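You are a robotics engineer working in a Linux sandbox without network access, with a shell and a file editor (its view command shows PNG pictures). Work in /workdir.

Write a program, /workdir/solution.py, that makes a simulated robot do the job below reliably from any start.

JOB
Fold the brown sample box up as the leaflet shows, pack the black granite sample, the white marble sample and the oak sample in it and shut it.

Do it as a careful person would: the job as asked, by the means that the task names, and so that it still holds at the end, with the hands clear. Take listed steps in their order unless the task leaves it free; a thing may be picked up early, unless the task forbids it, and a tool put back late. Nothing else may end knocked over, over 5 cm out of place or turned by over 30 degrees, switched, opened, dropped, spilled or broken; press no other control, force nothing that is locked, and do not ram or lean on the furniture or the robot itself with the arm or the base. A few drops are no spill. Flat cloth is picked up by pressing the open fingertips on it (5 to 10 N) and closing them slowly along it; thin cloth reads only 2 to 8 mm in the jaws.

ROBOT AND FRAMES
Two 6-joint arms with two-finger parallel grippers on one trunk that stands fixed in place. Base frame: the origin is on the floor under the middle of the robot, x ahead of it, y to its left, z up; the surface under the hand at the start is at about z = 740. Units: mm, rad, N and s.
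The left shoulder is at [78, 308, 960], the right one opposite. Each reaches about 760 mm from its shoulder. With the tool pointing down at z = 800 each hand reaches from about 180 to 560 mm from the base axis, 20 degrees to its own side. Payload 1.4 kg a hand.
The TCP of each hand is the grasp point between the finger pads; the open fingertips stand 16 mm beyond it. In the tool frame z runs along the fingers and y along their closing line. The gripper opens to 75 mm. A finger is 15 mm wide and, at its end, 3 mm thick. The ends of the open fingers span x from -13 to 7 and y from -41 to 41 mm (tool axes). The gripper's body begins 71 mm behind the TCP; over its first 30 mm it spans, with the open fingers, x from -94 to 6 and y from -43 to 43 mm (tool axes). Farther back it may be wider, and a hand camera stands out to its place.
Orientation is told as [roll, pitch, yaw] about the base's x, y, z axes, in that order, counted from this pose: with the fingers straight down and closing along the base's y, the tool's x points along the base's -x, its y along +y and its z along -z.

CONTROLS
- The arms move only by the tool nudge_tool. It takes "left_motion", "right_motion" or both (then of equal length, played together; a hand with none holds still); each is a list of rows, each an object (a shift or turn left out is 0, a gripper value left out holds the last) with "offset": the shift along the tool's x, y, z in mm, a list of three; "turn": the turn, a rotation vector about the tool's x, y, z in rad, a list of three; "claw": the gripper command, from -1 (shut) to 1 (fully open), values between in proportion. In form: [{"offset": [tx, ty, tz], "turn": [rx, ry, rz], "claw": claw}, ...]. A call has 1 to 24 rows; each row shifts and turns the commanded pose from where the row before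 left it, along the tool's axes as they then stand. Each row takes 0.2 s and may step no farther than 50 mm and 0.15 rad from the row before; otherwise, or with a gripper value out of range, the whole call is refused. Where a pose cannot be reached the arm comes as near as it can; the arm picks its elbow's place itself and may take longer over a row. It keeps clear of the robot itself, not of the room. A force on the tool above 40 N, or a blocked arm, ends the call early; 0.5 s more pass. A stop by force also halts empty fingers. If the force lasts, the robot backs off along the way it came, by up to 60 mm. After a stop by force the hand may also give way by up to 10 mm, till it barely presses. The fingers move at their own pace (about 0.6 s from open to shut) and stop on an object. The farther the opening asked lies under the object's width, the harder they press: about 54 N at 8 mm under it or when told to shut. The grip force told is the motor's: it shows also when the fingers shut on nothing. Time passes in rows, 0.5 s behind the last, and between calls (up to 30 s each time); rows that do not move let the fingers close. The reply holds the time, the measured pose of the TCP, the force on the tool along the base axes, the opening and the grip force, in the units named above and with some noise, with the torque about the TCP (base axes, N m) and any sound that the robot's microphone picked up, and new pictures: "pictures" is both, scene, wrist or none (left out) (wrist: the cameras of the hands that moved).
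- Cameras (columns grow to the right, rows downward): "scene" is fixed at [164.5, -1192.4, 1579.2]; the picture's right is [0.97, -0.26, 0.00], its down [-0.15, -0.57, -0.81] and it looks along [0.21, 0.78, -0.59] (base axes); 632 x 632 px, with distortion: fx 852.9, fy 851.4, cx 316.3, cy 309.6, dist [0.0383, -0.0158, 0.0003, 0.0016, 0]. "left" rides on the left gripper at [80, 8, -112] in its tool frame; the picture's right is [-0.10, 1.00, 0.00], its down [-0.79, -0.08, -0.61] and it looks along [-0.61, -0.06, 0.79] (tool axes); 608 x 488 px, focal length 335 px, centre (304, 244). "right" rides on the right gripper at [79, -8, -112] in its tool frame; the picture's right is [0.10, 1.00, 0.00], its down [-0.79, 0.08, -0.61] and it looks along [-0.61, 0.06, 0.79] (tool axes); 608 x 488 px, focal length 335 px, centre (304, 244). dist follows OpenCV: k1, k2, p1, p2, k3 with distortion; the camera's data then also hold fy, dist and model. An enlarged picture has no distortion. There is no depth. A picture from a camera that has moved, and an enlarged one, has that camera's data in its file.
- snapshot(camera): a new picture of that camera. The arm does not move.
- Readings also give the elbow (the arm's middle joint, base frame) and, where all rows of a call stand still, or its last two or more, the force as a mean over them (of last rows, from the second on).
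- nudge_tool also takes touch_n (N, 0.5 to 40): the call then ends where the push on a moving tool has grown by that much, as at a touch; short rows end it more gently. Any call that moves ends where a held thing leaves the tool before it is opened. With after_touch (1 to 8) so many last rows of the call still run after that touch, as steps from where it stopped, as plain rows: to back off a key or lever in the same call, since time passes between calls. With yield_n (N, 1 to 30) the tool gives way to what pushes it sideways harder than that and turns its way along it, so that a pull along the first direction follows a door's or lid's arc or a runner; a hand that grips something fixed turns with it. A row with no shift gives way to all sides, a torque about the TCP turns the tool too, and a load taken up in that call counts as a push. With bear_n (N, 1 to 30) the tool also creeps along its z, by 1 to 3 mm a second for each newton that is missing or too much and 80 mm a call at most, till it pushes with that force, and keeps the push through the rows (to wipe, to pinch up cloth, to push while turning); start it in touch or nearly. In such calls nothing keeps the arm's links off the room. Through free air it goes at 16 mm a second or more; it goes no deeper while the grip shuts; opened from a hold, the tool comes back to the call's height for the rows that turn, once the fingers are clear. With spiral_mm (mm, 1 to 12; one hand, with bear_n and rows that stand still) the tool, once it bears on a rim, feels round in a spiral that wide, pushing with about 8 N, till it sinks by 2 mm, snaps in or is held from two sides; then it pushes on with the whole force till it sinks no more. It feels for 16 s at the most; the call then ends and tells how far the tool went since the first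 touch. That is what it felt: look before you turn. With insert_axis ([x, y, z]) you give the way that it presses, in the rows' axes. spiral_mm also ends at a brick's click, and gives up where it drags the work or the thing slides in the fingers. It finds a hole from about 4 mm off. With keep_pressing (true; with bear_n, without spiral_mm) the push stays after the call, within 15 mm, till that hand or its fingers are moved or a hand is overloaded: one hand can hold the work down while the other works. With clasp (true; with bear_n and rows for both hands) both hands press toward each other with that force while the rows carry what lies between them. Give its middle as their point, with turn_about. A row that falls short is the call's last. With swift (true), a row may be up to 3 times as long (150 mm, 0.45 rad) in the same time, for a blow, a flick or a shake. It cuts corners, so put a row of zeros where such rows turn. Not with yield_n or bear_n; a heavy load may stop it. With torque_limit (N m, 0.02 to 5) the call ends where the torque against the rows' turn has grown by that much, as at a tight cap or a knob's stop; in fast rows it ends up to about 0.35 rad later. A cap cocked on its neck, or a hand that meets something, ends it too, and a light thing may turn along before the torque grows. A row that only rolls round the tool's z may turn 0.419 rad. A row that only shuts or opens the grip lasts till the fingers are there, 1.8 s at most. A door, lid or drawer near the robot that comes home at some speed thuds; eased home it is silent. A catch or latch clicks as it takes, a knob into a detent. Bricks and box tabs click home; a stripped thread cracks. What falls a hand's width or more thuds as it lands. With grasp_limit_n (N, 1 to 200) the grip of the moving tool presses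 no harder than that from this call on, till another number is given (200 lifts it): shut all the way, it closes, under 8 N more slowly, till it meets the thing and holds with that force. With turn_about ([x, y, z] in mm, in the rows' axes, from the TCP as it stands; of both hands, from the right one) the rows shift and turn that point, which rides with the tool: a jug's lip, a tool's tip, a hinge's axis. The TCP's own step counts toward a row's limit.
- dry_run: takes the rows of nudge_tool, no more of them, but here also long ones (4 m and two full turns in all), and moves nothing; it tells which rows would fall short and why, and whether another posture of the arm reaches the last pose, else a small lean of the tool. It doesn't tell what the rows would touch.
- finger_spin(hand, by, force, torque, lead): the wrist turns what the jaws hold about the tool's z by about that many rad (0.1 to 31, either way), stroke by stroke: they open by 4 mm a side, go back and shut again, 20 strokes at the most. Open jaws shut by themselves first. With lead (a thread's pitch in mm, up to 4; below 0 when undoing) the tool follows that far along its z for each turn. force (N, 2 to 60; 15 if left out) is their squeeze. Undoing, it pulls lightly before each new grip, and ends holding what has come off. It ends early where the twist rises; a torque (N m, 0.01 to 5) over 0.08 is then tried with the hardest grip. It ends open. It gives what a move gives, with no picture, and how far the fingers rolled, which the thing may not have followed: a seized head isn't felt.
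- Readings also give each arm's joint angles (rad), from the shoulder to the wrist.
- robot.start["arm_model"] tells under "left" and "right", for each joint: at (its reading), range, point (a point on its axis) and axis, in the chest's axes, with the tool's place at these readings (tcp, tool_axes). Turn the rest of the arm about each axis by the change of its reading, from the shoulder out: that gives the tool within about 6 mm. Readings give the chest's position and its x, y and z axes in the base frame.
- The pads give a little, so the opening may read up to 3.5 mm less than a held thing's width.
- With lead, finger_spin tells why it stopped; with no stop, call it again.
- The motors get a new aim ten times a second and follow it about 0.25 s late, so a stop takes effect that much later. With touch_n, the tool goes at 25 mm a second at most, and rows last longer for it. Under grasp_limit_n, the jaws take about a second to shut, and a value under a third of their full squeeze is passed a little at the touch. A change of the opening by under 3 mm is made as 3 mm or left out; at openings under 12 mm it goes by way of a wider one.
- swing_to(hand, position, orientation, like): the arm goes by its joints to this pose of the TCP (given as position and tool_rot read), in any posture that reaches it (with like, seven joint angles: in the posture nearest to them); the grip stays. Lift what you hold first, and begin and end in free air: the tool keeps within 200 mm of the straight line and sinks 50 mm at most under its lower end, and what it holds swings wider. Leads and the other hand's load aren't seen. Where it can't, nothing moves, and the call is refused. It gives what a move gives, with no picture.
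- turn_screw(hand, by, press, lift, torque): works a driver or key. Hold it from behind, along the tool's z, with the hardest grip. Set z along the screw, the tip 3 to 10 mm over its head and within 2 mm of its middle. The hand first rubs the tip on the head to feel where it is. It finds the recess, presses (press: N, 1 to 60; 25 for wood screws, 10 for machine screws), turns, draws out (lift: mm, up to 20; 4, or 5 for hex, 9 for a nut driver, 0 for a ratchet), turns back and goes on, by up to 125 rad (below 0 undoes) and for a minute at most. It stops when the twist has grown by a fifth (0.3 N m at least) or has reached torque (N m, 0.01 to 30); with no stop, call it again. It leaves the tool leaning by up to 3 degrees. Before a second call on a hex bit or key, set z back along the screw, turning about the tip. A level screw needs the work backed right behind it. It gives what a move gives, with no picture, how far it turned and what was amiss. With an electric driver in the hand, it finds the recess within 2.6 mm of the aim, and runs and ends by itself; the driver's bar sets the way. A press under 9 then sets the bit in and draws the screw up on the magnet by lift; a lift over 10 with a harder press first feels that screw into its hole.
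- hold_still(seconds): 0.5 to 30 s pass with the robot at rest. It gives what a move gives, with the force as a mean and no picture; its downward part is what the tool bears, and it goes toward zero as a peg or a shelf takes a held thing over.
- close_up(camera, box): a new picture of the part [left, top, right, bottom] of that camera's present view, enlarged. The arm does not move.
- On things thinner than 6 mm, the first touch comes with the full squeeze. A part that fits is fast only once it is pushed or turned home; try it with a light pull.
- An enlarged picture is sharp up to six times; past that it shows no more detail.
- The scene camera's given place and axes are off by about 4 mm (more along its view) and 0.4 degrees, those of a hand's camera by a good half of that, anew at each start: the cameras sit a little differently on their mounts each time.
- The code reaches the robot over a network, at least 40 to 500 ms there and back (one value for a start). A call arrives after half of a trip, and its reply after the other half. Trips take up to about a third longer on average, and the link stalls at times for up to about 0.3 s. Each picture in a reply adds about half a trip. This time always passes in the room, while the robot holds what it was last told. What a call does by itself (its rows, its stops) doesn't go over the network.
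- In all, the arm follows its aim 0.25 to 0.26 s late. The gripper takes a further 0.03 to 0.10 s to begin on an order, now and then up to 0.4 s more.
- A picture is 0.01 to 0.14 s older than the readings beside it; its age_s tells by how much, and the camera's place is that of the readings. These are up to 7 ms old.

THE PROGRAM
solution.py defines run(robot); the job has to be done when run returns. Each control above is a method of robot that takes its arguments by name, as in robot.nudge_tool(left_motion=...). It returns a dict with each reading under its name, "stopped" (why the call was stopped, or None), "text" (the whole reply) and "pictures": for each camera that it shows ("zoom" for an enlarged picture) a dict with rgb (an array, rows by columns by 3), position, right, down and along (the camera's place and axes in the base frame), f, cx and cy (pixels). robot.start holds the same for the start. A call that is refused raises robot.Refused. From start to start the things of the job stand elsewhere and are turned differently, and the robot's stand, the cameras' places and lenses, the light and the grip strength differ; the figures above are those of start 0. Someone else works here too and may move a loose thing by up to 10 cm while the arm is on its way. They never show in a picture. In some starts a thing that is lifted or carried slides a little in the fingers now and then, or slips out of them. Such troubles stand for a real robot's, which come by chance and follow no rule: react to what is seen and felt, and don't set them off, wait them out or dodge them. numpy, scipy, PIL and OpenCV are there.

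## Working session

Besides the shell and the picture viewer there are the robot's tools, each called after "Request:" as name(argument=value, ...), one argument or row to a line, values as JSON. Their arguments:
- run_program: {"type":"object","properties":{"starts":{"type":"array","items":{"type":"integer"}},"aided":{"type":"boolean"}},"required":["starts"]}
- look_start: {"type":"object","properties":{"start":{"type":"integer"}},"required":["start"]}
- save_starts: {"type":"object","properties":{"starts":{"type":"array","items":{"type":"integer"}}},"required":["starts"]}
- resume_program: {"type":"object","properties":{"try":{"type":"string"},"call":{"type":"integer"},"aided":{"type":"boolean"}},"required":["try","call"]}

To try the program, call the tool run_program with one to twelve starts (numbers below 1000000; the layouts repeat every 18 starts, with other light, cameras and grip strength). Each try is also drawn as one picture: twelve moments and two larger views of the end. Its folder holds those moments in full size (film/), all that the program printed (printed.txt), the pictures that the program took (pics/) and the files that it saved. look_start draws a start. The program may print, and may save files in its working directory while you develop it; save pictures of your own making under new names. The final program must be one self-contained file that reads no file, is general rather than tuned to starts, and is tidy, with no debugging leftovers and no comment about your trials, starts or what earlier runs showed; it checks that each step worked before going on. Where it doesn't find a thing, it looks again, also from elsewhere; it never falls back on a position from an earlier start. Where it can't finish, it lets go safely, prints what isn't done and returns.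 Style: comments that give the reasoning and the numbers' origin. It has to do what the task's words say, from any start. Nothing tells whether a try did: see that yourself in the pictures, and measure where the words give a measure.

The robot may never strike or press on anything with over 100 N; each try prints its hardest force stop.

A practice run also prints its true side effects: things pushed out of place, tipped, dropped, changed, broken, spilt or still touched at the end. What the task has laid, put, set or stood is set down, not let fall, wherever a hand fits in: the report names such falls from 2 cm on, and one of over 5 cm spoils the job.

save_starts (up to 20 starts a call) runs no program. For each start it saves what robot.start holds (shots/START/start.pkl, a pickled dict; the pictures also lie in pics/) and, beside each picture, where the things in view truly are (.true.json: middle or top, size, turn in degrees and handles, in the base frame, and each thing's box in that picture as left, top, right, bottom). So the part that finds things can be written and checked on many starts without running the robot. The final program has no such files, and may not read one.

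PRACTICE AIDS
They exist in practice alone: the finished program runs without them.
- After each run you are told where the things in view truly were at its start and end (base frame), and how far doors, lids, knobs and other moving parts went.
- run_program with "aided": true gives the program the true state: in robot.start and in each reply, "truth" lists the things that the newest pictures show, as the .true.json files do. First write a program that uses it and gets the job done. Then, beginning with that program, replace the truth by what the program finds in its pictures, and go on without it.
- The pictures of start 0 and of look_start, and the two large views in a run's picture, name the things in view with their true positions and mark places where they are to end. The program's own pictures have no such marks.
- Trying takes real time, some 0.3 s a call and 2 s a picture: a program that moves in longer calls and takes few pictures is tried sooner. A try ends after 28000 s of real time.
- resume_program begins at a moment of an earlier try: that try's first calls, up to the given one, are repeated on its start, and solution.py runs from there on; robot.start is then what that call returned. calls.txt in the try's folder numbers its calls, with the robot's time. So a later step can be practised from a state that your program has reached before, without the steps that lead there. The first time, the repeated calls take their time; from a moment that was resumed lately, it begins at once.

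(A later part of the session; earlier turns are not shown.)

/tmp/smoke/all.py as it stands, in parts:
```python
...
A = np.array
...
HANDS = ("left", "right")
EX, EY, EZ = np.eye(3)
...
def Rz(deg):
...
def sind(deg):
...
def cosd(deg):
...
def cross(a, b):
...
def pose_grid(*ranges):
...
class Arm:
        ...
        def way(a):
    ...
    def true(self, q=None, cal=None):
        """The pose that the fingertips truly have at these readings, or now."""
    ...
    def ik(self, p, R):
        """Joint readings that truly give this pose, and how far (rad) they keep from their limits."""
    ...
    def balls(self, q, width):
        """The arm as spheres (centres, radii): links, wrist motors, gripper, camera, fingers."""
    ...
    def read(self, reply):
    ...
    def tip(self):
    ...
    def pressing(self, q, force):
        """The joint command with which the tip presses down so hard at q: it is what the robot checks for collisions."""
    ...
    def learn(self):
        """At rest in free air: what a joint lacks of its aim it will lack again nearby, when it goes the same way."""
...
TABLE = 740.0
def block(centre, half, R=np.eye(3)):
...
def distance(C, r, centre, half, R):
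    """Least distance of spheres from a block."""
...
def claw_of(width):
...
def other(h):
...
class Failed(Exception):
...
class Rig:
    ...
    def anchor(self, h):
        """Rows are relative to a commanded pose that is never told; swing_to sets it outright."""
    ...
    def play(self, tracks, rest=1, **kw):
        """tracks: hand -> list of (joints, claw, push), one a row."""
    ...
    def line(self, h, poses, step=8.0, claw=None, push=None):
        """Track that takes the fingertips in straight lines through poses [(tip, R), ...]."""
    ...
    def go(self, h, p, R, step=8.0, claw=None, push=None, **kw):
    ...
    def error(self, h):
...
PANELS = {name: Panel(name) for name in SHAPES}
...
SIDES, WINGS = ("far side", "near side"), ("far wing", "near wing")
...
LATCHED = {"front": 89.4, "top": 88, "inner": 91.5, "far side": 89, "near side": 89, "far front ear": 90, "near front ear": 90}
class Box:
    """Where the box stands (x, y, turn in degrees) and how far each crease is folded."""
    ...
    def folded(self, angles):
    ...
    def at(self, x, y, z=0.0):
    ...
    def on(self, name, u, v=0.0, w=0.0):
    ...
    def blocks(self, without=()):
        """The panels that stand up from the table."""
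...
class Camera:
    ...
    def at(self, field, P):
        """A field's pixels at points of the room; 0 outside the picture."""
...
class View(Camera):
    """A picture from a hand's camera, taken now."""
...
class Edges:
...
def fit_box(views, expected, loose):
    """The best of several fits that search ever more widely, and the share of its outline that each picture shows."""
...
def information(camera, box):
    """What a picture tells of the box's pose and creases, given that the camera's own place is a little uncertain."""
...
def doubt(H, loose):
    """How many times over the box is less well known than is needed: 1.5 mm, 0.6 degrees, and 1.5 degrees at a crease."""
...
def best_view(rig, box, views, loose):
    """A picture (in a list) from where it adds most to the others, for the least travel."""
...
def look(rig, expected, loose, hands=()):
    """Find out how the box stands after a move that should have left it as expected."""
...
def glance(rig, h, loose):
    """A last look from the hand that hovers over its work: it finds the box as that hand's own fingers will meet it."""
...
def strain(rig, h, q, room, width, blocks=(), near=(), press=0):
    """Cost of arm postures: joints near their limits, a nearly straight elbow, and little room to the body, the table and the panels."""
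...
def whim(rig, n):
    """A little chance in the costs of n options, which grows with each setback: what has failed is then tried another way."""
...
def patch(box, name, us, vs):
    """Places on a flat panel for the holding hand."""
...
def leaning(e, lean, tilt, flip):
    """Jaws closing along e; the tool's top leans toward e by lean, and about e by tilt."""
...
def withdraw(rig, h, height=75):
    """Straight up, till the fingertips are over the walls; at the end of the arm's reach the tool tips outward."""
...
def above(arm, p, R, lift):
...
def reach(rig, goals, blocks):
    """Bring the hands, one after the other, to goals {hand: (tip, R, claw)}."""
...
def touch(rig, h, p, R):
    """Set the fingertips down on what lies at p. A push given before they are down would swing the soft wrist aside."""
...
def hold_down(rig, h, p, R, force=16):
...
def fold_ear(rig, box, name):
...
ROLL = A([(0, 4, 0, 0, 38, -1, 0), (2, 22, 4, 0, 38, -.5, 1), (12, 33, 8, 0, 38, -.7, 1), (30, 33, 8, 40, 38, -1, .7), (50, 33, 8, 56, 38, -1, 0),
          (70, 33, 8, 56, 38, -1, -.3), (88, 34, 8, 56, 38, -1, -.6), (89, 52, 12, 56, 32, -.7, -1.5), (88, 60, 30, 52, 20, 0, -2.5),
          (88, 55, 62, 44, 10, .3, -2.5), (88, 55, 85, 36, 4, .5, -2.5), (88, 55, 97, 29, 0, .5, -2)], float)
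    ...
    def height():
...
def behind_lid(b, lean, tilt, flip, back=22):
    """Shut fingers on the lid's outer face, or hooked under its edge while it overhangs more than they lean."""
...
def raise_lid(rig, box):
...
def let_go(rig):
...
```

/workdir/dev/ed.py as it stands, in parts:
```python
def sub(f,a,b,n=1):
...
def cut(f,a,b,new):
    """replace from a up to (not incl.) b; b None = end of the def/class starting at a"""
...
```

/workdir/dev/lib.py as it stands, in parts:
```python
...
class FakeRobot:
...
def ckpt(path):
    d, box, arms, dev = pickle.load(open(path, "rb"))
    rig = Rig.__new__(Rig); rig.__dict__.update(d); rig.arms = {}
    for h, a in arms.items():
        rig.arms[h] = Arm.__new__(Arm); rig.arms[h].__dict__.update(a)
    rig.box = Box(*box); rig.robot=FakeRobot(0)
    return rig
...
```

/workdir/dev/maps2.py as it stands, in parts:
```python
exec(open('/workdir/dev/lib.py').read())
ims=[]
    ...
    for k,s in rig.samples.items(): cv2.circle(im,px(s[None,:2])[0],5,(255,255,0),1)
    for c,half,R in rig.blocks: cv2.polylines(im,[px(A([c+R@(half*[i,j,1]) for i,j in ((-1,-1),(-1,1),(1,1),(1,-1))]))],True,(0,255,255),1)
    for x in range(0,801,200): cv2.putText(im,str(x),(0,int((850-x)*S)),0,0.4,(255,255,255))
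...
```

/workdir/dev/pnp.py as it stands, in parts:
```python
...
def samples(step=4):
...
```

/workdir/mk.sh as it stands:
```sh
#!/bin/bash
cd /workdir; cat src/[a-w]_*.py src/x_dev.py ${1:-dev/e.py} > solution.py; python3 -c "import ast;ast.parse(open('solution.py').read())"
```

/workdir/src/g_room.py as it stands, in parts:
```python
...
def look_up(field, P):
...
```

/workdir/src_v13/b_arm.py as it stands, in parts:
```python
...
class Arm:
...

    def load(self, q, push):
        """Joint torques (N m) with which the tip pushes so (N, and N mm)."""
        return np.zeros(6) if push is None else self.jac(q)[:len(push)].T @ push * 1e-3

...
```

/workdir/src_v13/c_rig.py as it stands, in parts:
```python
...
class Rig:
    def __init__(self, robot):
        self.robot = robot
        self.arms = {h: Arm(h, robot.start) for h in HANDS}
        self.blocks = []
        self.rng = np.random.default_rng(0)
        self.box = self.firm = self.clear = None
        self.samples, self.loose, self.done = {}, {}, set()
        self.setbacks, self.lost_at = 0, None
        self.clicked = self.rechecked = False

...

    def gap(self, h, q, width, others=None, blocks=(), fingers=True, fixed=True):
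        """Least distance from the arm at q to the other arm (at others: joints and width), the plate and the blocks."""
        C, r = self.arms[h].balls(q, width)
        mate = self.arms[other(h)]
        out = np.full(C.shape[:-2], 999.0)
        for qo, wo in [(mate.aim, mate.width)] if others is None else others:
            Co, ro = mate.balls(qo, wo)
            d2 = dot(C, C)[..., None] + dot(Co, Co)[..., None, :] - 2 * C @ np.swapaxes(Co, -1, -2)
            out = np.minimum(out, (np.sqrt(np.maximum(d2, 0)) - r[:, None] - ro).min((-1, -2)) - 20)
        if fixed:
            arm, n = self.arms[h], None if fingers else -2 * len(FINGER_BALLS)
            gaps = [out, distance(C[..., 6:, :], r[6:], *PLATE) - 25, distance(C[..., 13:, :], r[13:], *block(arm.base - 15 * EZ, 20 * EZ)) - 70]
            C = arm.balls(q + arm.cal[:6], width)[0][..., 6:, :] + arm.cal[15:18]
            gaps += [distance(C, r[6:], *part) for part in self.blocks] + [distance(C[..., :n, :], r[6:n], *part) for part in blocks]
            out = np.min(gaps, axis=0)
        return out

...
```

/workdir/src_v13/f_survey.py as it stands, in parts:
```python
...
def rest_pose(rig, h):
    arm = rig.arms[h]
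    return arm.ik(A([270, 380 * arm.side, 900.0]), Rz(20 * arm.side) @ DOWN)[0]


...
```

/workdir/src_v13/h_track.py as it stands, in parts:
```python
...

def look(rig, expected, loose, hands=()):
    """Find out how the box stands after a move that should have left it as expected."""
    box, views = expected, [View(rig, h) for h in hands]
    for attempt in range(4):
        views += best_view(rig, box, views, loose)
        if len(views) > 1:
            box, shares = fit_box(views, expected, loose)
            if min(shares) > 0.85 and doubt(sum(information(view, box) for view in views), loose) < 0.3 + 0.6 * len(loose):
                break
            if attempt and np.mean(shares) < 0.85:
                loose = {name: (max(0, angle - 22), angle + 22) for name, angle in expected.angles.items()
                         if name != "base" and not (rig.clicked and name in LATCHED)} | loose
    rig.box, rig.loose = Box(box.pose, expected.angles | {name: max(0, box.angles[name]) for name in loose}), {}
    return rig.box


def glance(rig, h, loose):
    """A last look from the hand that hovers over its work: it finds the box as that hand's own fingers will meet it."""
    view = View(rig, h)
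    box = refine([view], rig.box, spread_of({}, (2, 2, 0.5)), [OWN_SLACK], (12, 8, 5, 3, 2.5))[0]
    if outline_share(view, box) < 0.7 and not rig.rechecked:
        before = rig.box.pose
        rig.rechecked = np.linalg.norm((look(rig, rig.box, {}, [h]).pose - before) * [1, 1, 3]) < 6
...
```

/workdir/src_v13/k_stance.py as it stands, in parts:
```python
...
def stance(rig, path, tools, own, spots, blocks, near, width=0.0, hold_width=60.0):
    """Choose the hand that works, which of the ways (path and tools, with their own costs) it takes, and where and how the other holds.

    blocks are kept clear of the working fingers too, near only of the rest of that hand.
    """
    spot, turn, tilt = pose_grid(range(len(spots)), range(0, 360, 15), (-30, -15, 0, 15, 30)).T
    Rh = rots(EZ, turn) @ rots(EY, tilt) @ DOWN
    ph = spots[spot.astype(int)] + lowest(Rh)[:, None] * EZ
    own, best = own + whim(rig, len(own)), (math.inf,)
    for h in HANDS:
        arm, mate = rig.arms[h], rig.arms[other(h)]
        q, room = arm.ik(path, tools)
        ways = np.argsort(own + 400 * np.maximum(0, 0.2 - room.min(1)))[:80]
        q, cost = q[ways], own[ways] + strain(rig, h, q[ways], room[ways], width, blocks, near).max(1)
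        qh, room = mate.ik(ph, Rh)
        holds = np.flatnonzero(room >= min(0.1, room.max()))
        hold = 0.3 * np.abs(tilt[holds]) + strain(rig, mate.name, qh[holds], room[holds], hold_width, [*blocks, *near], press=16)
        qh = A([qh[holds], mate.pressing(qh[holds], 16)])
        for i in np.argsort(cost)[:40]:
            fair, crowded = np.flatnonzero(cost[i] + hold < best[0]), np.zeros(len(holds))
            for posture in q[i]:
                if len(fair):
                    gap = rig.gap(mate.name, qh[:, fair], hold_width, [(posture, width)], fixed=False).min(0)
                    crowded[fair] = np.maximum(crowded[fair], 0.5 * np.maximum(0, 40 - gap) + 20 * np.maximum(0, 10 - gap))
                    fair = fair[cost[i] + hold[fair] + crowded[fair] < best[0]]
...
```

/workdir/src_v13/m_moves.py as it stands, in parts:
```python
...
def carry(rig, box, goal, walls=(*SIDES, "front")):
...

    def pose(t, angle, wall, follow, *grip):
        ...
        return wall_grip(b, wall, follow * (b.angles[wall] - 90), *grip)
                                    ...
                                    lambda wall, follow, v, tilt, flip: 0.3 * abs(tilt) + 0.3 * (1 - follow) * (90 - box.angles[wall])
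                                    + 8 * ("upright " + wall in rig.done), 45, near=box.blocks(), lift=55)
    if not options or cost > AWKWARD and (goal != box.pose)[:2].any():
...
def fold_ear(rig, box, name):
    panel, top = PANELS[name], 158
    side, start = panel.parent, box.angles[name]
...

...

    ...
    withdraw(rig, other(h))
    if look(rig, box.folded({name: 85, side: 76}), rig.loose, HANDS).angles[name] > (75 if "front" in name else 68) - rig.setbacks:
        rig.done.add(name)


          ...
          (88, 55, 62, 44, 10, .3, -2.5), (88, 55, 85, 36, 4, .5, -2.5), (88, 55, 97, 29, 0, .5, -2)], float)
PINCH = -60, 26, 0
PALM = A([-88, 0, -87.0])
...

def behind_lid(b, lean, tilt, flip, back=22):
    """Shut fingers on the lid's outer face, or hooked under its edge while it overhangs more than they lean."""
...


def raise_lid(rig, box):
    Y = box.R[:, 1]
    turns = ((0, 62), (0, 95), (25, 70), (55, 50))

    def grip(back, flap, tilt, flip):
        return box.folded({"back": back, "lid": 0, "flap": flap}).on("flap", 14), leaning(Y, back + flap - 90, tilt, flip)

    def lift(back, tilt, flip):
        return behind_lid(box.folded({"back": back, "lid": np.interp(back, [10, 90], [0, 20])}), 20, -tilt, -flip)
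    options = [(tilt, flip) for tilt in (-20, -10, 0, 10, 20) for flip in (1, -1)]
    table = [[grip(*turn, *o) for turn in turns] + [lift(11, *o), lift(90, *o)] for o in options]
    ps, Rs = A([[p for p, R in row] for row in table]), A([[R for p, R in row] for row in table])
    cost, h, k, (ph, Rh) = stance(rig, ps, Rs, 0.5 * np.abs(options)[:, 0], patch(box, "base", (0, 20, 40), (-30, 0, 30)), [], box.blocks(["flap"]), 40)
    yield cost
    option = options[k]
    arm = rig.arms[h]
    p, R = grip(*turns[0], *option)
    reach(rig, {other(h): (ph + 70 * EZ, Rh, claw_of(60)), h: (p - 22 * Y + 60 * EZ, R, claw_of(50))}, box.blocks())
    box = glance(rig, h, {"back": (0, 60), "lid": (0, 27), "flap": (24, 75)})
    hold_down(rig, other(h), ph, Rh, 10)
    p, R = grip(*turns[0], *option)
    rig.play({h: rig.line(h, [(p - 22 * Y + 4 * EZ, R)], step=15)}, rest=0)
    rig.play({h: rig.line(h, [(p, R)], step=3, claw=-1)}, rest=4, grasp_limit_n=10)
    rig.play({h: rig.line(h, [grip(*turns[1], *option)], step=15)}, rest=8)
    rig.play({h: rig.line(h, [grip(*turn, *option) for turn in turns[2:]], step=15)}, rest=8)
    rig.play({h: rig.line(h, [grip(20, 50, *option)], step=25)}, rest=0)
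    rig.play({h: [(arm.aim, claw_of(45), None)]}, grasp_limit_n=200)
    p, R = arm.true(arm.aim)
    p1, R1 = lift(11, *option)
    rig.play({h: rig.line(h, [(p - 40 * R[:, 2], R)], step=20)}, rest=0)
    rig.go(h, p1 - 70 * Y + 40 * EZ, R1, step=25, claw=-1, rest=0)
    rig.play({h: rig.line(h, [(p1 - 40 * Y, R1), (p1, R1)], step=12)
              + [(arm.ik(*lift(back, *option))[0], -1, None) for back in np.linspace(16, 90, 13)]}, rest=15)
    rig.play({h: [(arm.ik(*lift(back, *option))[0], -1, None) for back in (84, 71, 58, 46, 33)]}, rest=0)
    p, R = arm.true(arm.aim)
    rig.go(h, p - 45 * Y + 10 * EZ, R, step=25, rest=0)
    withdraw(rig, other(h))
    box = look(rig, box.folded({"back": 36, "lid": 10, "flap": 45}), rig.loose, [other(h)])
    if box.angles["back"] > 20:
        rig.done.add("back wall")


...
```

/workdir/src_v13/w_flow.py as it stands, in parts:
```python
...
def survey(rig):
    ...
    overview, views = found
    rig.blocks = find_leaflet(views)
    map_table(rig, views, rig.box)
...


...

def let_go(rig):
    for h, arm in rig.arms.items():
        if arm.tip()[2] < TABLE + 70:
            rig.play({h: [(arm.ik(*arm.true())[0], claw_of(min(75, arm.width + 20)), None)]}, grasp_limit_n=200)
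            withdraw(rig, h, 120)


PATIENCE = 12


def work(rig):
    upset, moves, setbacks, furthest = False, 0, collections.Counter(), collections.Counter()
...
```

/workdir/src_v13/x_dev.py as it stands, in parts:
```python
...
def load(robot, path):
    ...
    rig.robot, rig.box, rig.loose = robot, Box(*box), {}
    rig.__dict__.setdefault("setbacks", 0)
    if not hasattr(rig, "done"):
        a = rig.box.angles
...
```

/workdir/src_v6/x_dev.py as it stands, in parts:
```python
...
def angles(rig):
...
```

```bash
cd /workdir
python3 - <<'E'
exec(open('dev/ed.py').read())
cut('m','PINCH = -60, 26, 0','def behind_lid','''# Once these creases are bent, the outer finger raises the wall instead: y and z of its tip, and the rest as above.
ROLL_AGAIN = A([(142, 6, 75, 38, 0, 0), (128, 6, 75, 38, -1.5, 0), (119, 14, 75, 38, -1.5, 0), (113, 23, 75, 38, -1.5, 0),
                (106, 30, 75, 38, -1.5, 0), (97, 36, 75, 38, -1.5, 0), (88, 41, 75, 38, -2, 0), (84, 45, 66, 38, -2, .5),
                (84, 46, 44, 38, -2, .5), (84, 43, 42, 36, -2, 0), (84, 40, 37, 22, -2, -1), (84, 36, 32, 8, -1.5, -2.5),
                (85, 26, 29, 0, -1, -2)])
PINCH_X, PALM_TILT, PALM = -60, 26, A([-88, 0, -87.0])


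def roll_path(box, setbacks):
    """Rows of y and z of the leading fingertip, 12 mm from the inner wall's edge, followed by the last columns of ROLL."""
    if box.angles["top"] + box.angles["inner"] > (70, 70, 70, 58, 82)[setbacks % 5]:
        return A([(y - width * cosd(lean), z + width * sind(lean), width, lean, *push) for y, z, width, lean, *push in ROLL_AGAIN])
    least = [0, 17 + 1.1 * box.angles["top"], 8 + 1.1 * box.angles["inner"]]
    path = [(188, 5, 0, 38, 0, 0)]
    for row in ROLL:
        folds = np.maximum(row[:3], np.minimum(least, 62) * (10 < row[0] and row[2] < 40))
        path.append((*Box([0, 0, 0], dict(zip(("front", "top", "inner"), folds))).on("inner", 34)[1:] + [0, 1 - TABLE], *row[3:]))
    return A(path)


def astride(box, flip, y, z, width, lean=0, x=PINCH_X, tilt=PALM_TILT, twist=0):
    """Jaws across the front wall, with the inner fingertip at y and z. As the tool comes upright it shifts to where it will pinch."""
    R = leaning(box.R[:, 1], lean, tilt * flip, flip) @ Rz(twist * lean / 38)
    return box.at(np.interp(lean, (10, 38), (PINCH_X, x)) * flip, y, z) + flip * R[:, 1] * width / 2, R


def press_past_ears(rig, h, flip, tilt):
    arm, box = rig.arms[h], rig.box
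    for stiffness in (0.14, 0.19, 0.24, 0.28, 0.32, 0.36, 0.38):
        z = arm.height()
        if z < 27:
            break
        y = np.interp(z, [25, 35, 45], [56, 49, 43])
        push = stiffness * z * box.R @ [0, max(3, 48 - z) / 60, -1]
        rig.play({h: [(arm.ik(*astride(box, flip, y, z + dz, 88 - y, tilt=tilt))[0], claw_of(88 - y), t * push)
                      for dz, t in [(8, 0)] * (5 if z > 35 else 0) + [(0, 0.3), (-3, 0.7), (-6, 1), (-6, 1), (-6, 1), (-6, 0.5)]]})
    if arm.height() > 33:
        rig.done -= {"upright " + side for side in SIDES}
        raise Failed("the inner wall rests on an ear")


def click_home(rig, h, flip, tilt):
    arm, box = rig.arms[h], rig.box
    X, Y = box.R[:, 0], box.R[:, 1]

    def press(f, y, width, rest, up=3, **kw):
        p, R = astride(box, flip, y, low, 0)
        F = -f * (EZ + 0.1 * Y)
        push = np.r_[F, cross(R @ PALM, F)] if f else None
        rig.play({h: [(arm.ik(p + (F / 12 if f else up * EZ) * k, R)[0], claw_of(width), push) for k in (0.9, 1)]}, rest=rest, **kw)
    rig.go(h, *astride(box, flip, 56, min(21, arm.height()), 28, tilt=tilt), claw=claw_of(28), rest=4, grasp_limit_n=20)
    if arm.width > 35 or rig.error(h) @ Y > 14:
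        raise Failed("the inner wall doesn't turn down")
    slide = 0
    for _ in range(3):
        slide -= np.clip(0.15 * rig.error(h) @ X, -2, 2)
        rig.go(h, *astride(box, flip, 56, 21, 28), step=15, claw=claw_of(31), push=slide * X + 1.5 * EZ, rest=2, grasp_limit_n=200)
        if abs(rig.error(h) @ X) < 10:
            break
    rig.play({h: [(arm.ik(*astride(box, flip, 56, z, 28))[0], arm.claw, None) for z in (16, 11)]})
    if arm.height() > 28:
        raise Failed("the hand doesn't come down on the wall")
    low = np.clip(arm.height(), 13, 19)
    press(14, 70, 28, 1)
    press(24, 70, 28, 1)
    press(24, 70, 37, 10)
    for attempt in range(4):
        press(0, 78 if attempt else 70, arm.width, 1)
        press(0, 78, 0, 5, grasp_limit_n=25)
        for _ in range(6):
            if arm.width > 12:
                press(0, 78, arm.width + 4, 2, 7, grasp_limit_n=200)
                press(0, 78, 0, 8, 7)
        if not 6 < arm.width < 20:
            raise Failed("the jaws don't shut on the double wall")
        press(14, 78, 0, 1, grasp_limit_n=25)
        press(24, 78, 0, 1)
        press(24, 78, 9.4, 6, grasp_limit_n=200)
        press(24, 78, 22, 6)
        if rig.clicked:
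            break
    press(0, 78, 30, 1)


def roll_front(rig, box):
    path = roll_path(box, rig.setbacks)
    options = pose_grid((1, -1), (PINCH_X, -20, 30), (-20, -10, 0, 10, 20), (-20, 0, 20))
    table = [[astride(box, flip, *k[:4], *way) for k in path[[0, 5, 7, 9, 11]]] + [astride(box, flip, 56, 20, 28)] for flip, *way in options]
    ps, Rs = A([[p for p, R in row] for row in table]), A([[R for p, R in row] for row in table])
    cost, h, k, (ph, Rh) = stance(rig, ps, Rs, np.abs(options[:, 1:] - [PINCH_X, 0, 0]) @ [0.15, 0.4, 0.3],
                                  patch(box, "base", (-60, -45), (-30, 0, 30)), [], box.blocks(["front", "top", "inner"]), 55)
    yield cost - 20
    arm, (flip, *way) = rig.arms[h], options[k]
    first, R = astride(box, flip, *path[0, :4], *way)
    reach(rig, {other(h): (ph + 70 * EZ, Rh, claw_of(60)), h: (first + 65 * EZ, R, claw_of(path[0, 2]))}, box.blocks())
    box = glance(rig, h, {"front": (0, 90), "top": (0, 90), "inner": (0, 110)} | dict.fromkeys(SIDES, (45, 90)))
    hold_down(rig, other(h), ph, Rh)
    first, R = astride(box, flip, *path[0, :4], *way)
    rig.play({h: rig.line(h, [(first + box.R @ [0, 8, 25], R), (first + box.R @ [0, 4, 2], R)], step=15)})
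    arm.learn()
    path = np.vstack([np.linspace(a, b, 4)[1:] for a, b in zip(path[:-1], path[1:])])
    rig.play({h: [(arm.ik(*astride(box, flip, *k[:4], *way))[0], claw_of(k[2]), box.R @ [0, *k[4:]]) for k in path]})
    press_past_ears(rig, h, flip, way[1])
    for tilt in (way[1], PALM_TILT):
        if not rig.clicked:
            click_home(rig, h, flip, tilt)
    if not rig.clicked:
        raise Failed("the tabs don't click")
    withdraw(rig, h, 120)
    withdraw(rig, other(h))
    look(rig, box, rig.loose, HANDS)


''')
sub('b','''    def load(self''','''    def height(self):
        return self.tip()[2] - TABLE

    def load(self''')
# look: a click fixes the latched creases, and a box that isn't seen is not made up
cut('h','def look(rig',None,'''def look(rig, expected, loose, hands=()):
    """Find out how the box stands after a move that should have left it as expected."""
    fixed = LATCHED if rig.clicked else {}
    rig.box = expected = expected.folded(fixed)
    rig.loose = loose = {name: limits for name, limits in loose.items() if name not in fixed}
    box, views, shares = expected, [View(rig, h) for h in hands], [0]
    for attempt in range(4):
        views += best_view(rig, box, views, loose)
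        if len(views) > 1:
            box, shares = fit_box(views, expected, loose)
            if min(shares) > 0.85 and doubt(sum(information(view, box) for view in views), loose) < 0.3 + 0.6 * len(loose):
                break
            if attempt and np.mean(shares) < 0.85:
                loose = {name: (max(0, angle - 22), angle + 22) for name, angle in expected.angles.items()
                         if name != "base" and name not in fixed} | loose
            if np.mean(shares) < 0.6:
                box = expected
    if np.mean(shares) < 0.6:
        raise Failed("the box isn't to be seen as it should be")
    rig.box, rig.loose = Box(box.pose, expected.angles | {name: max(0, box.angles[name]) for name in loose}), {}
    return rig.box
''')
cut('w','def let_go',None,'''def let_go(rig):
    """Take the push off both hands before the jaws open, or a finger that slips off would strike the table."""
    low = {h: arm for h, arm in rig.arms.items() if arm.height() < 70}
    for h, arm in low.items():
        if not arm.synced:
            rig.anchor(h)
    for h, arm in sorted(low.items(), key=lambda item: -item[1].height()):
        rig.play({h: [(arm.ik(*arm.true())[0], claw_of(min(75, arm.width)), None)]}, rest=2)
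        rig.play({h: [(arm.aim, claw_of(min(75, max(55, arm.width + 15))), None)]}, rest=2, grasp_limit_n=200)
        withdraw(rig, h, 120)
''')
sub('k','''    own, best = own + whim(rig, len(own)), (math.inf,)
''','''    # The holding fingers stand 30 mm to either side: card that overhangs the table would tip up under them.
    footing = 4 * np.maximum(0, 50 - look_up(rig.firm, ph)) + 2 * np.maximum(0, 65 - look_up(rig.clear, ph))
    own, best = own + whim(rig, len(own)), (math.inf,)
''')
sub('k','hold = 0.3 * np.abs(tilt[holds]) + strain','hold = (footing + 0.3 * np.abs(tilt))[holds] + strain')
sub('m','''    arm = rig.arms[h]
    p, R = touch(rig, h, p, R)
''','''    arm, level = rig.arms[h], p[2]
    p, R = touch(rig, h, p, R)
    if p[2] > level + 8:
        raise Failed("the holding hand doesn't get down to the card")
''')
sub('m','panel, top = PANELS[name], 158','panel, top = PANELS[name], 158 + 5 * ("back" in name) + 2 * min(rig.setbacks, 2)')
sub('m','(75 if "front" in name else 68)','(75 if "front" in name else 84)')
sub('m','''                                    + 8 * ("upright " + wall in rig.done), 45''','''                                    + (30 * (wall == "front") if rig.clicked else 8 * ("upright " + wall in rig.done)), 45''')
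# raise_lid
cut('m','def raise_lid',None,'''def raise_lid(rig, box):
    Y = box.R[:, 1]
    turns = ((box.angles["back"], box.angles["lid"], 62), (0, 0, 95), (25, 0, 70), (55, 0, 50))

    def grip(back, lid, flap, tilt, flip):
        return box.folded({"back": back, "lid": lid, "flap": flap}).on("flap", 14), leaning(Y, back + lid + flap - 90, tilt, flip)

    def lift(back, tilt, flip):
        return behind_lid(box.folded({"back": back, "lid": np.interp(back, [10, 90], [0, 20])}), 20, -tilt, -flip)
    options = [(tilt, flip) for tilt in (-20, -10, 0, 10, 20) for flip in (1, -1)]
    table = [[grip(*turn, *o) for turn in turns] + [lift(11, *o), lift(90, *o)] for o in options]
    ps, Rs = A([[p for p, R in row] for row in table]), A([[R for p, R in row] for row in table])
    cost, h, k, (ph, Rh) = stance(rig, ps, Rs, 0.5 * np.abs(options)[:, 0], patch(box, "base", (0, 20, 40), (-30, 0, 30)), [],
                                  box.folded({"back": 0, "lid": 0}).blocks(["flap"]), 40)
    yield cost
    option = options[k]
    arm = rig.arms[h]
    (p, R), lid = grip(*turns[0], *option), box.frames["lid"][1]
    reach(rig, {other(h): (ph + 70 * EZ, Rh, claw_of(60)), h: (p + lid @ [22, 0, 60], R, claw_of(50))}, box.blocks())
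    box = glance(rig, h, {"back": (0, 60), "lid": (0, 45), "flap": (24, 75)})
    hold_down(rig, other(h), ph, Rh, 14)
    p, R = grip(*turns[0], *option)
    rig.play({h: rig.line(h, [(p + lid @ [22, 0, 4], R)], step=15)}, rest=0)
    rig.play({h: rig.line(h, [(p, R)], step=3, claw=-1)}, rest=4, grasp_limit_n=10)
    rig.play({h: rig.line(h, [grip(*turns[1], *option)], step=15)}, rest=8)
    rig.play({h: [(arm.ik(*grip(*turn, *option))[0], -1, 3 * (sind(turn[0]) * EZ - cosd(turn[0]) * Y))
                  for turn in [*np.linspace(turns[1], turns[2], 7)[1:], *np.linspace(turns[2], turns[3], 8)[1:]]]}, rest=8)
    rig.play({h: rig.line(h, [grip(20, 0, 50, *option)], step=25)}, rest=0)
    rig.play({h: [(arm.aim, claw_of(45), None)]}, grasp_limit_n=200)
    p, R = arm.true(arm.aim)
    p1, R1 = lift(11, *option)
    rig.play({h: rig.line(h, [(p - 40 * R[:, 2], R)], step=20)}, rest=0)
    rig.go(h, p1 - 70 * Y + 40 * EZ, R1, step=25, claw=-1, rest=0)
    rig.play({h: rig.line(h, [(p1 - 40 * Y, R1), (p1, R1)], step=12)
              + [(arm.ik(*lift(back, *option))[0], -1, None) for back in np.linspace(16, 90, 13)]}, rest=15)
    rig.play({h: [(arm.ik(*lift(back, *option))[0], -1, None) for back in (84, 71, 58, 46, 33)]}, rest=0)
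    p, R = arm.true(arm.aim)
    rig.go(h, p - 45 * Y + 10 * EZ, R, step=25, rest=0)
    withdraw(rig, other(h))
    box = look(rig, box.folded({"back": 36, "lid": 10, "flap": 45}), rig.loose, [other(h)])
    if box.angles["back"] > 20:
        rig.done.add("back wall")
''')
# samples as blocks
sub('c','self.blocks = []','self.leaflet = []')
sub('c','for part in self.blocks]','for part in self.standing()]')
sub('c','''    def gap(self''','''    def standing(self):
        """Blocks for what stands on the table: the leaflet, and the samples till it is their turn."""
        return self.leaflet + [block([x, y, TABLE + 16], [30, 25, 16], Rz(turn)) for x, y, turn in self.samples.values() if "back wall" not in self.done]

    def gap(self''')
sub('w','rig.blocks = find_leaflet','rig.leaflet = find_leaflet')
sub('x','''    rig.__dict__.setdefault("setbacks", 0)
''','''    rig.__dict__.setdefault("leaflet", d.get("blocks"))
''')
s=open('dev/lib.py').read().replace("rig.box = Box(*box); rig.robot=FakeRobot(0)","rig.box = Box(*box); rig.robot=FakeRobot(0); rig.__dict__.setdefault('leaflet',d.get('blocks'))"); open('dev/lib.py','w').write(s)
E
sed -i 's/rig\.blocks/rig.leaflet/g' dev/maps.py dev/maps2.py dev/smoke.py; cat dev/sm.sh
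cat > dev/t2.py <<'E'
exec(open('/workdir/dev/lib.py').read())
_st=stance
def stance(*a,**k):
    global last; last=_st(*a,**k); return last
opts=pose_grid((1, -1), (PINCH_X, -20, 30), (-20, -10, 0, 10, 20), (-20, 0, 20))
for n,c in [(55,339),(57,441),(58,376),(60,339),(62,357),(64,318),(68,400),(69,314),(70,327),(78,325),(70,358),(68,495),(62,591),(78,415)]:
    rig=ckpt('/workdir/runs/076_start%d/c%04d.pkl'%(n,c)); rig.setbacks=0
    cost=next(roll_front(rig,rig.box)); b=rig.box
    print(n,c,b.pose,round(cost),last[1],opts[last[2]],(last[3][0]-b.o)@b.R, round(b.angles['top']+b.angles['inner']))
E
python3 dev/t2.py
```

```text
#!/bin/bash
# smoke several layouts, two at a time; show sites and dear choices
cd /workdir; export OMP_NUM_THREADS=1
echo $@ | tr ' ' '\n' | xargs -P2 -I{} python3 dev/smoke.py {} >/dev/null
for n in $@; do echo "== $n"; awk '/^STEP/{s=$2" "$3" "$4} /site|FAILED|Error|END/{print s":"$0} /stance|choose/{if($3>30)print s":"$0}' /tmp/smoke/$n/log.txt | sed 's/  */ /g; s/ call.*: / : /' | cut -c1-150; done
55 339 [344.4 -86.6  10.3] 19 left [  1. -60.  20.   0.] [ -0. -60.   3.] 16
57 441 [369.6 -79.5  11.1] 24 left [  1. -20.   0.   0.] [  0.  -60.    6.2] 14
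58 376 [342.3  28.4   6.6] 31 left [  1. -20.   0.   0.] [ 30.  -60.    6.2] 17
60 339 [ 366.9 -208.4   13.1] 57 left [ -1. -20.  20.   0.] [ -0. -60.   3.] 13
62 357 [ 287.7 -171.1    5.7] 246 left [  1.  30. -10.  20.] [ -0. -60.   3.] 13
64 318 [ 375.1 -165.1   12.5] 174 left [ -1.  30.  10. -20.] [-30.  -60.    4.7] 15
68 400 [394.2 -97.7  16.3] 48 left [  1. -60.  10.   0.] [ -0.  -60.    4.7] 16
69 314 [347.3 -79.6   8.8] 35 left [  1. -60.  20.   0.] [  0.  -60.    6.2] 15
70 327 [338.  -77.    8.9] 39 left [  1. -60.  20.   0.] [  0.  -60.    4.7] 16
78 325 [ 363.5 -207.3   13.4] 59 left [ -1. -20.  20.   0.] [  0. -60.   3.] 17
70 358 [338.  -76.5   9.1] 36 left [  1. -20.   0.   0.] [  0.  -60.    4.7] 80
68 495 [ 392.8 -104.5   17.4] 44 left [  1. -60.   0.   0.] [ -0.  -60.    4.7] 83
62 591 [ 271.6 -156.9    7.8] 57 left [ -1. -60.  10.   0.] [ -0. -60.   3.] 76
78 415 [ 349.7 -166.3   12.2] 59 left [  1. -60.  10.   0.] [  0. -60.   3.] 92
```

```bash
cd /workdir; python3 - <<'E'
exec(open('dev/ed.py').read())
sub('w','claw_of(min(75, max(55, arm.width + 15)))','claw_of(min(75, arm.width + 22))')
E
for x in 55:339 57:441 58:376 60:339 62:357 64:318 68:400 69:314 70:327 78:325; do n=${x%:*}; c=${x#*:}; echo -n "$n $(grep -A3 "STEP front wall call $c" runs/076_start$n/log.txt | grep stance|head -1) | "; done; echo
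cat > dev/t2.py <<'E'
exec(open('/workdir/dev/lib.py').read())
_st=stance
def stance(*a,**k):
    global last,args; args=a; last=_st(*a,**k); return last
opts=pose_grid((1, -1), (PINCH_X, -20, 30), (-20, -10, 0, 10, 20), (-20, 0, 20))
for n,c in [(60,339),(62,357),(64,318),(68,400),(70,327)]:
    rig=ckpt('/workdir/runs/076_start%d/c%04d.pkl'%(n,c)); rig.setbacks=0
    cost=next(roll_front(rig,rig.box)); b=rig.box
    _,ps,Rs,own,spots,blocks,near,w=args
    h,k=last[1],last[2]; arm=rig.arms[h]; q,room=arm.ik(ps[k],Rs[k]); m=rig.arms[other(h)]; qh,rh=m.ik(*last[3])
    print(n,b.pose,round(last[0]),opts[k],'own',own[k],'strain',strain(rig,h,q,room,w,blocks,near),'room',(room*100).round(),'hold',strain(rig,m.name,qh[None],rh[None],60,near,press=16),'gap',A([rig.gap(m.name,A([qh,m.pressing(qh,16)]),60,[(x,w)],fixed=False).min() for x in q]).round())
E
python3 dev/t2.py
```

```text
55     stance left 34 | 57     stance left 34 | 58     stance left 45 | 60     stance left 39 | 62     stance left 39 | 64     stance left 49 | 68     stance left 60 | 69     stance left 46 | 70     stance left 40 | 78     stance left 37 | 
60 [ 366.9 -208.4   13.1] 77 [ -1. -20.  20.   0.] own 14.0 strain [ 7.7  0.   0.   0.   2.4 22.2] room [23. 27. 30. 23. 19. 22.] hold [0.] gap [152.  99.  47.  25.  15.   9.]
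62 [ 287.7 -171.1    5.7] 266 [  1.  30. -10.  20.] own 23.5 strain [227.9   0.    0.    8.7  18.5  23.9] room [ 60.  82. 101. 103.  80.  33.] hold [0.] gap [169. 114.  62.  29.  11.  18.]
64 [ 375.1 -165.1   12.5] 194 [ -1.  30.  10. -20.] own 23.5 strain [38.   0.   0.   0.  20.5 30.2] room [46. 64. 67. 37. 15. 18.] hold [15.3] gap [162. 104.  53.  32.  11.   5.]
68 [394.2 -97.7  16.3] 68 [  1. -60.  10.   0.] own 4.0 strain [ 7.7  0.   0.   0.   0.  27.9] room [ 68.  84. 100.  99.  62.  23.] hold [22.2] gap [183. 117.  64.  46.  30.  22.]
70 [338.  -77.    8.9] 59 [  1. -60.  20.   0.] own 8.0 strain [ 6.2  0.   0.   0.   0.  15.9] room [81. 81. 83. 89. 61. 43.] hold [18.6] gap [174. 117.  63.  42.  26.  16.]
```

```bash
cd /workdir; python3 - <<'E'
exec(open('dev/ed.py').read())
sub('m','''patch(box, "base", (-60, -45), (-30, 0, 30)), [], box.blocks(["front", "top", "inner"]), 55)''','''patch(box, "base", (-66, -50), (-30, 0, 30)), [], box.blocks(["front", "top", "inner"]), 45, 40)''')
sub('m','''(ph + 70 * EZ, Rh, claw_of(60)), h: (first''','''(ph + 70 * EZ, Rh, claw_of(40)), h: (first''')
E
sed -i 's/\[(60,339),(62,357),(64,318),(68,400),(70,327)\]/[(55,339),(57,441),(58,376),(60,339),(62,357),(64,318),(68,400),(69,314),(70,327),(78,325)]/; s/,60,/,40,/g; s/,.room.,(room\*100).round()//; s/print(n,b.pose,/print(n,b.pose,(last[3][0]-b.o)@b.R,last[3][1][:,1]@b.R,/' dev/t2.py; python3 dev/t2.py
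```

```text
Traceback (most recent call last):
  File "/workdir/dev/t2.py", line 9, in <module>
    _,ps,Rs,own,spots,blocks,near,w=args
    ^^^^^^^^^^^^^^^^^^^^^^^^^^^^^^^
ValueError: too many values to unpack (expected 8)
```

```bash
cd /workdir; sed -i 's/near,w=args/near,w,hw=args/' dev/t2.py; python3 dev/t2.py | sed 's/  */ /g'
```

```text
55 [344.4 -86.6 10.3] [ -0. -66. 6.2] [-0.6 0.8 0. ] 43 [ 1. -60. 20. 0.] own 8.0 strain [ 7.3 0. 0. 0. 0. 17.9] hold [2.4] gap [181. 120. 67. 42. 33. 29.]
57 [369.6 -79.5 11.1] [ 0. -66. 6.2] [-0.3 0.9 0. ] 39 [ 1. -60. 20. 0.] own 8.0 strain [ 0. 0. 0. 0. 0. 15.9] hold [0.] gap [187. 125. 71. 46. 34. 27.]
58 [342.3 28.4 6.6] [ -0. -66. 6.2] [-0.4 0.9 0. ] 53 [ 1. -60. 20. 0.] own 8.0 strain [ 0. 0. 0. 0. 0. 16.5] hold [12.7] gap [182. 116. 63. 40. 30. 26.]
60 [ 366.9 -208.4 13.1] [ -0. -66. 3.] [0.2 1. 0. ] 50 [ -1. -20. 20. 0.] own 14.0 strain [ 3.1 0. 0. 0. 2.4 22.2] hold [1.1] gap [172. 115. 60. 41. 25. 15.]
62 [ 287.7 -171.1 5.7] [ 0. -66. 3.] [0.1 1. 0. ] 248 [ -1. -60. -10. -20.] own 10.0 strain [207.6 0. 0. 12. 61.1 73.3] hold [19.] gap [185. 126. 72. 54. 16. 26.]
64 [ 375.1 -165.1 12.5] [ -0. -66. 3.] [0.2 1. 0. ] 84 [ -1. -60. 20. -20.] own 14.0 strain [43.1 0. 0. 0. 2.8 30.2] hold [11.8] gap [159. 109. 62. 32. 10. 13.]
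68 [394.2 -97.7 16.3] [ -0. -66. 6.2] [-0.5 0.9 0. ] 53 [ 1. -60. 10. 0.] own 4.0 strain [ 7.7 0. 0. 0. 0. 27.9] hold [0.] gap [163. 102. 49. 31. 20. 16.]
69 [347.3 -79.6 8.8] [ 0. -50. 6.2] [-0.6 0.8 0. ] 54 [ 1. -60. 20. 0.] own 8.0 strain [21.1 0. 0. 0. 0. 23.5] hold [0.] gap [165. 103. 49. 23. 14. 12.]
70 [338. -77. 8.9] [ -0. -66. 6.2] [ 1. -0.2 0. ] 47 [ 1. -60. 20. 0.] own 8.0 strain [ 6.2 0. 0. 0. 0. 15.9] hold [13.7] gap [198. 134. 80. 52. 40. 40.]
78 [ 363.5 -207.3 13.4] [ 0. -66. 3.] [0.2 1. 0. ] 51 [ -1. -20. 20. 0.] own 14.0 strain [ 2. 0. 0. 0. 0. 19.7] hold [4.] gap [172. 113. 59. 41. 26. 13.]
```

```bash
cd /workdir; ./mk.sh; timeout 500 dev/sm.sh 7 8 | cut -c1-130 | head -60
```

```text
== 7
near side : site [ 280.7 -180.9 -43.4] [ 350.7 -220.9 -15.9] [335, 0] [26, 0, 0]
far back ear: site [ 348.9 -223.9 -15.4] [ 348.9 -213.9 -17.9] [30, 19] [0, 114, 0]
far back ear: site [ 348.6 -215. -17.9] [ 348.6 -215. -17.9] [21, 21] [0, 115, 0]
near back ear: stance right 68
near back ear: stance right 58
near back ear: stance right 75
near back ear: site [ 349.6 -214.1 -18. ] [ 359.6 -224.1 -13. ] [19, 29] [0, 0, 114]
near back ear: stance right 49
near back ear: site [ 362.4 -225.2 -13.1] [ 362.4 -225.2 -13.1] [30, 30] [0, 117, 0]
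far front ear: stance right 325
far front ear: stance right 153
far front ear: stance right 301
far front ear: stance left 158
far front ear: stance right 74
far front ear: stance left 412
far front ear: stance left 51
far front ear: stance left 319
far front ear: stance right 83
far front ear: stance right 309
far front ear: stance right 394
far front ear: stance right 88
far front ear: stance left 213
far front ear: stance right 361
far front ear: site [ 357.8 -224.5 -13.1] [ 327.8 -214.5 -13.1] [30, 41] [0, 0, 94]
far front ear: stance right 135
far front ear: stance right 216
far front ear: stance right 285
far front ear: stance left 439
far front ear: stance right 333
far front ear: stance left 300
far front ear: stance left 39
far front ear: site [ 327.3 -215.3 -13.1] [ 327.3 -215.3 -10.6] [42, 45] [0, 87, 0]
far front ear: stance left 32
near front ear: stance left 31
near front ear: site [ 327.5 -214.8 -10.4] [ 347.5 -214.8 -12.9] [45, 22] [0, 0, 99]
near front ear: stance left 40
near front ear: site [ 347.4 -216.2 -13. ] [ 347.4 -216.2 -13. ] [23, 23] [0, 101, 0]
front wall : stance left 890
front wall : stance left 54
front wall : site [ 346.8 -213.1 -12.6] [ 296.8 -203.1 12.4] [96, 12] [1, 0, 0]
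front wall : stance left 56
front wall : stance left 56
front wall : site [ 297.6 -201.7 12.4] [ 297.6 -201.7 12.4] [10, 10] [2, 0, 0]
back wall : stance right 33
back wall : site [ 296.6 -199.9 11.6] [ 296.6 -109.9 -0.9] [532, 41] [13, 13, 13]
back wall : site [ 296.9 -109.7 -0.6] [ 296.9 -109.7 -0.6] [40, 40] [13, 13, 13]
lid call 598:END real 81 sim 1145 cpu 80
== 8
near side : site [ 303.3 -210.3 -34.5] [ 353.3 -180.3 -17. ] [27, 0] [7, 0, 0]
far front ear: stance right 140
far front ear: stance left 139
far front ear: stance left 114
far front ear: stance right 384
far front ear: stance right 54
far front ear: stance left 72
far front ear: stance left 407
far front ear: site [ 350.5 -183.1 -17. ] [ 350.5 -173.1 -7. ] [7, 16] [0, 0, 0]
far front ear: site [ 349.9 -173.9 -7.1] [ 349.9 -173.9 -7.1] [16, 16] [0, 0, 61]
near front ear: site [ 350.8 -173.9 -6.8] [ 350.8 -183.9 -11.8] [16, 7] [0, 0, 78]
```

```bash
cd /workdir; grep -n "firm\|clear\|leaflet" dev/smoke.py | cut -c1-260; cat > dev/t3.py <<'E'
exec(open('/workdir/dev/lib.py').read())
_st=stance
def stance(*a,**k):
    global last,args; args=a; last=_st(*a,**k); return last
c=[f for f in sorted(glob.glob('/tmp/smoke/7/c*.pkl')) if 'near back ear' in ckpt(f).done][0]
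rig=ckpt(c); rig.setbacks=0
for pose in [(357.8,-224.5,-13.1),(350,-215,-10),(330,-215,-10),(350,-170,-8)]:
  for rep in range(2):
    b=Box(pose,rig.box.angles); cost=next(fold_ear(rig,b,'far front ear'))
    _,ps,Rs,own,spots,blocks,near=args
    h,k=last[1],last[2]; arm=rig.arms[h]; q,room=arm.ik(ps[k],Rs[k]); m=rig.arms[other(h)]; qh,rh=m.ik(*last[3])
    C,r=arm.balls(q,0)
    print(b.pose,h,(last[3][0]-b.o)@b.R,round(last[0]),'own',round(own[k]),'strain',strain(rig,h,q,room,0,blocks,near).round(),'st',[round(distance(C,r,*p).min()) for p in rig.standing()],'hold',strain(rig,m.name,qh[None],rh[None],60,near,press=16))
E
python3 dev/t3.py | sed 's/  */ /g'
```

```text
[ 357.8 -224.5 -13.1] right [-45. 150. 4.7] 326 own 19 strain [ 1. 230. 0. 0. 0. 0.] st [-7, 89, 154, 223] hold [57.8]
[ 357.8 -224.5 -13.1] right [-45. 150. 6.2] 154 own 18 strain [ 0. 78. 0. 0. 0. 0.] st [1, 92, 158, 221] hold [0.]
[ 350. -215. -10.] right [-45. 150. 4.7] 126 own 21 strain [ 0. 10. 0. 0. 0. 0.] st [10, 75, 139, 205] hold [63.7]
[ 350. -215. -10.] right [-45. 150. 4.7] 122 own 14 strain [ 0. 15. 0. 0. 0. 0.] st [7, 73, 134, 197] hold [63.7]
[ 330. -215. -10.] left [ -45. -240. 3.] 20 own 20 strain [0. 0. 0. 0. 0. 0.] st [16, 53, 77, 140] hold [0.]
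[ 330. -215. -10.] left [ -45. -240. 3.] 20 own 20 strain [0. 0. 0. 0. 0. 0.] st [15, 65, 88, 150] hold [0.]
[ 350. -170. -8.] left [ -45. -240. 3.] 26 own 12 strain [ 3. 14. 0. 0. 0. 3.] st [9, 31, 84, 139] hold [0.]
[ 350. -170. -8.] left [ -45. -240. 3.] 31 own 14 strain [ 0. 15. 0. 0. 12. 17.] st [8, 29, 63, 117] hold [0.]
```

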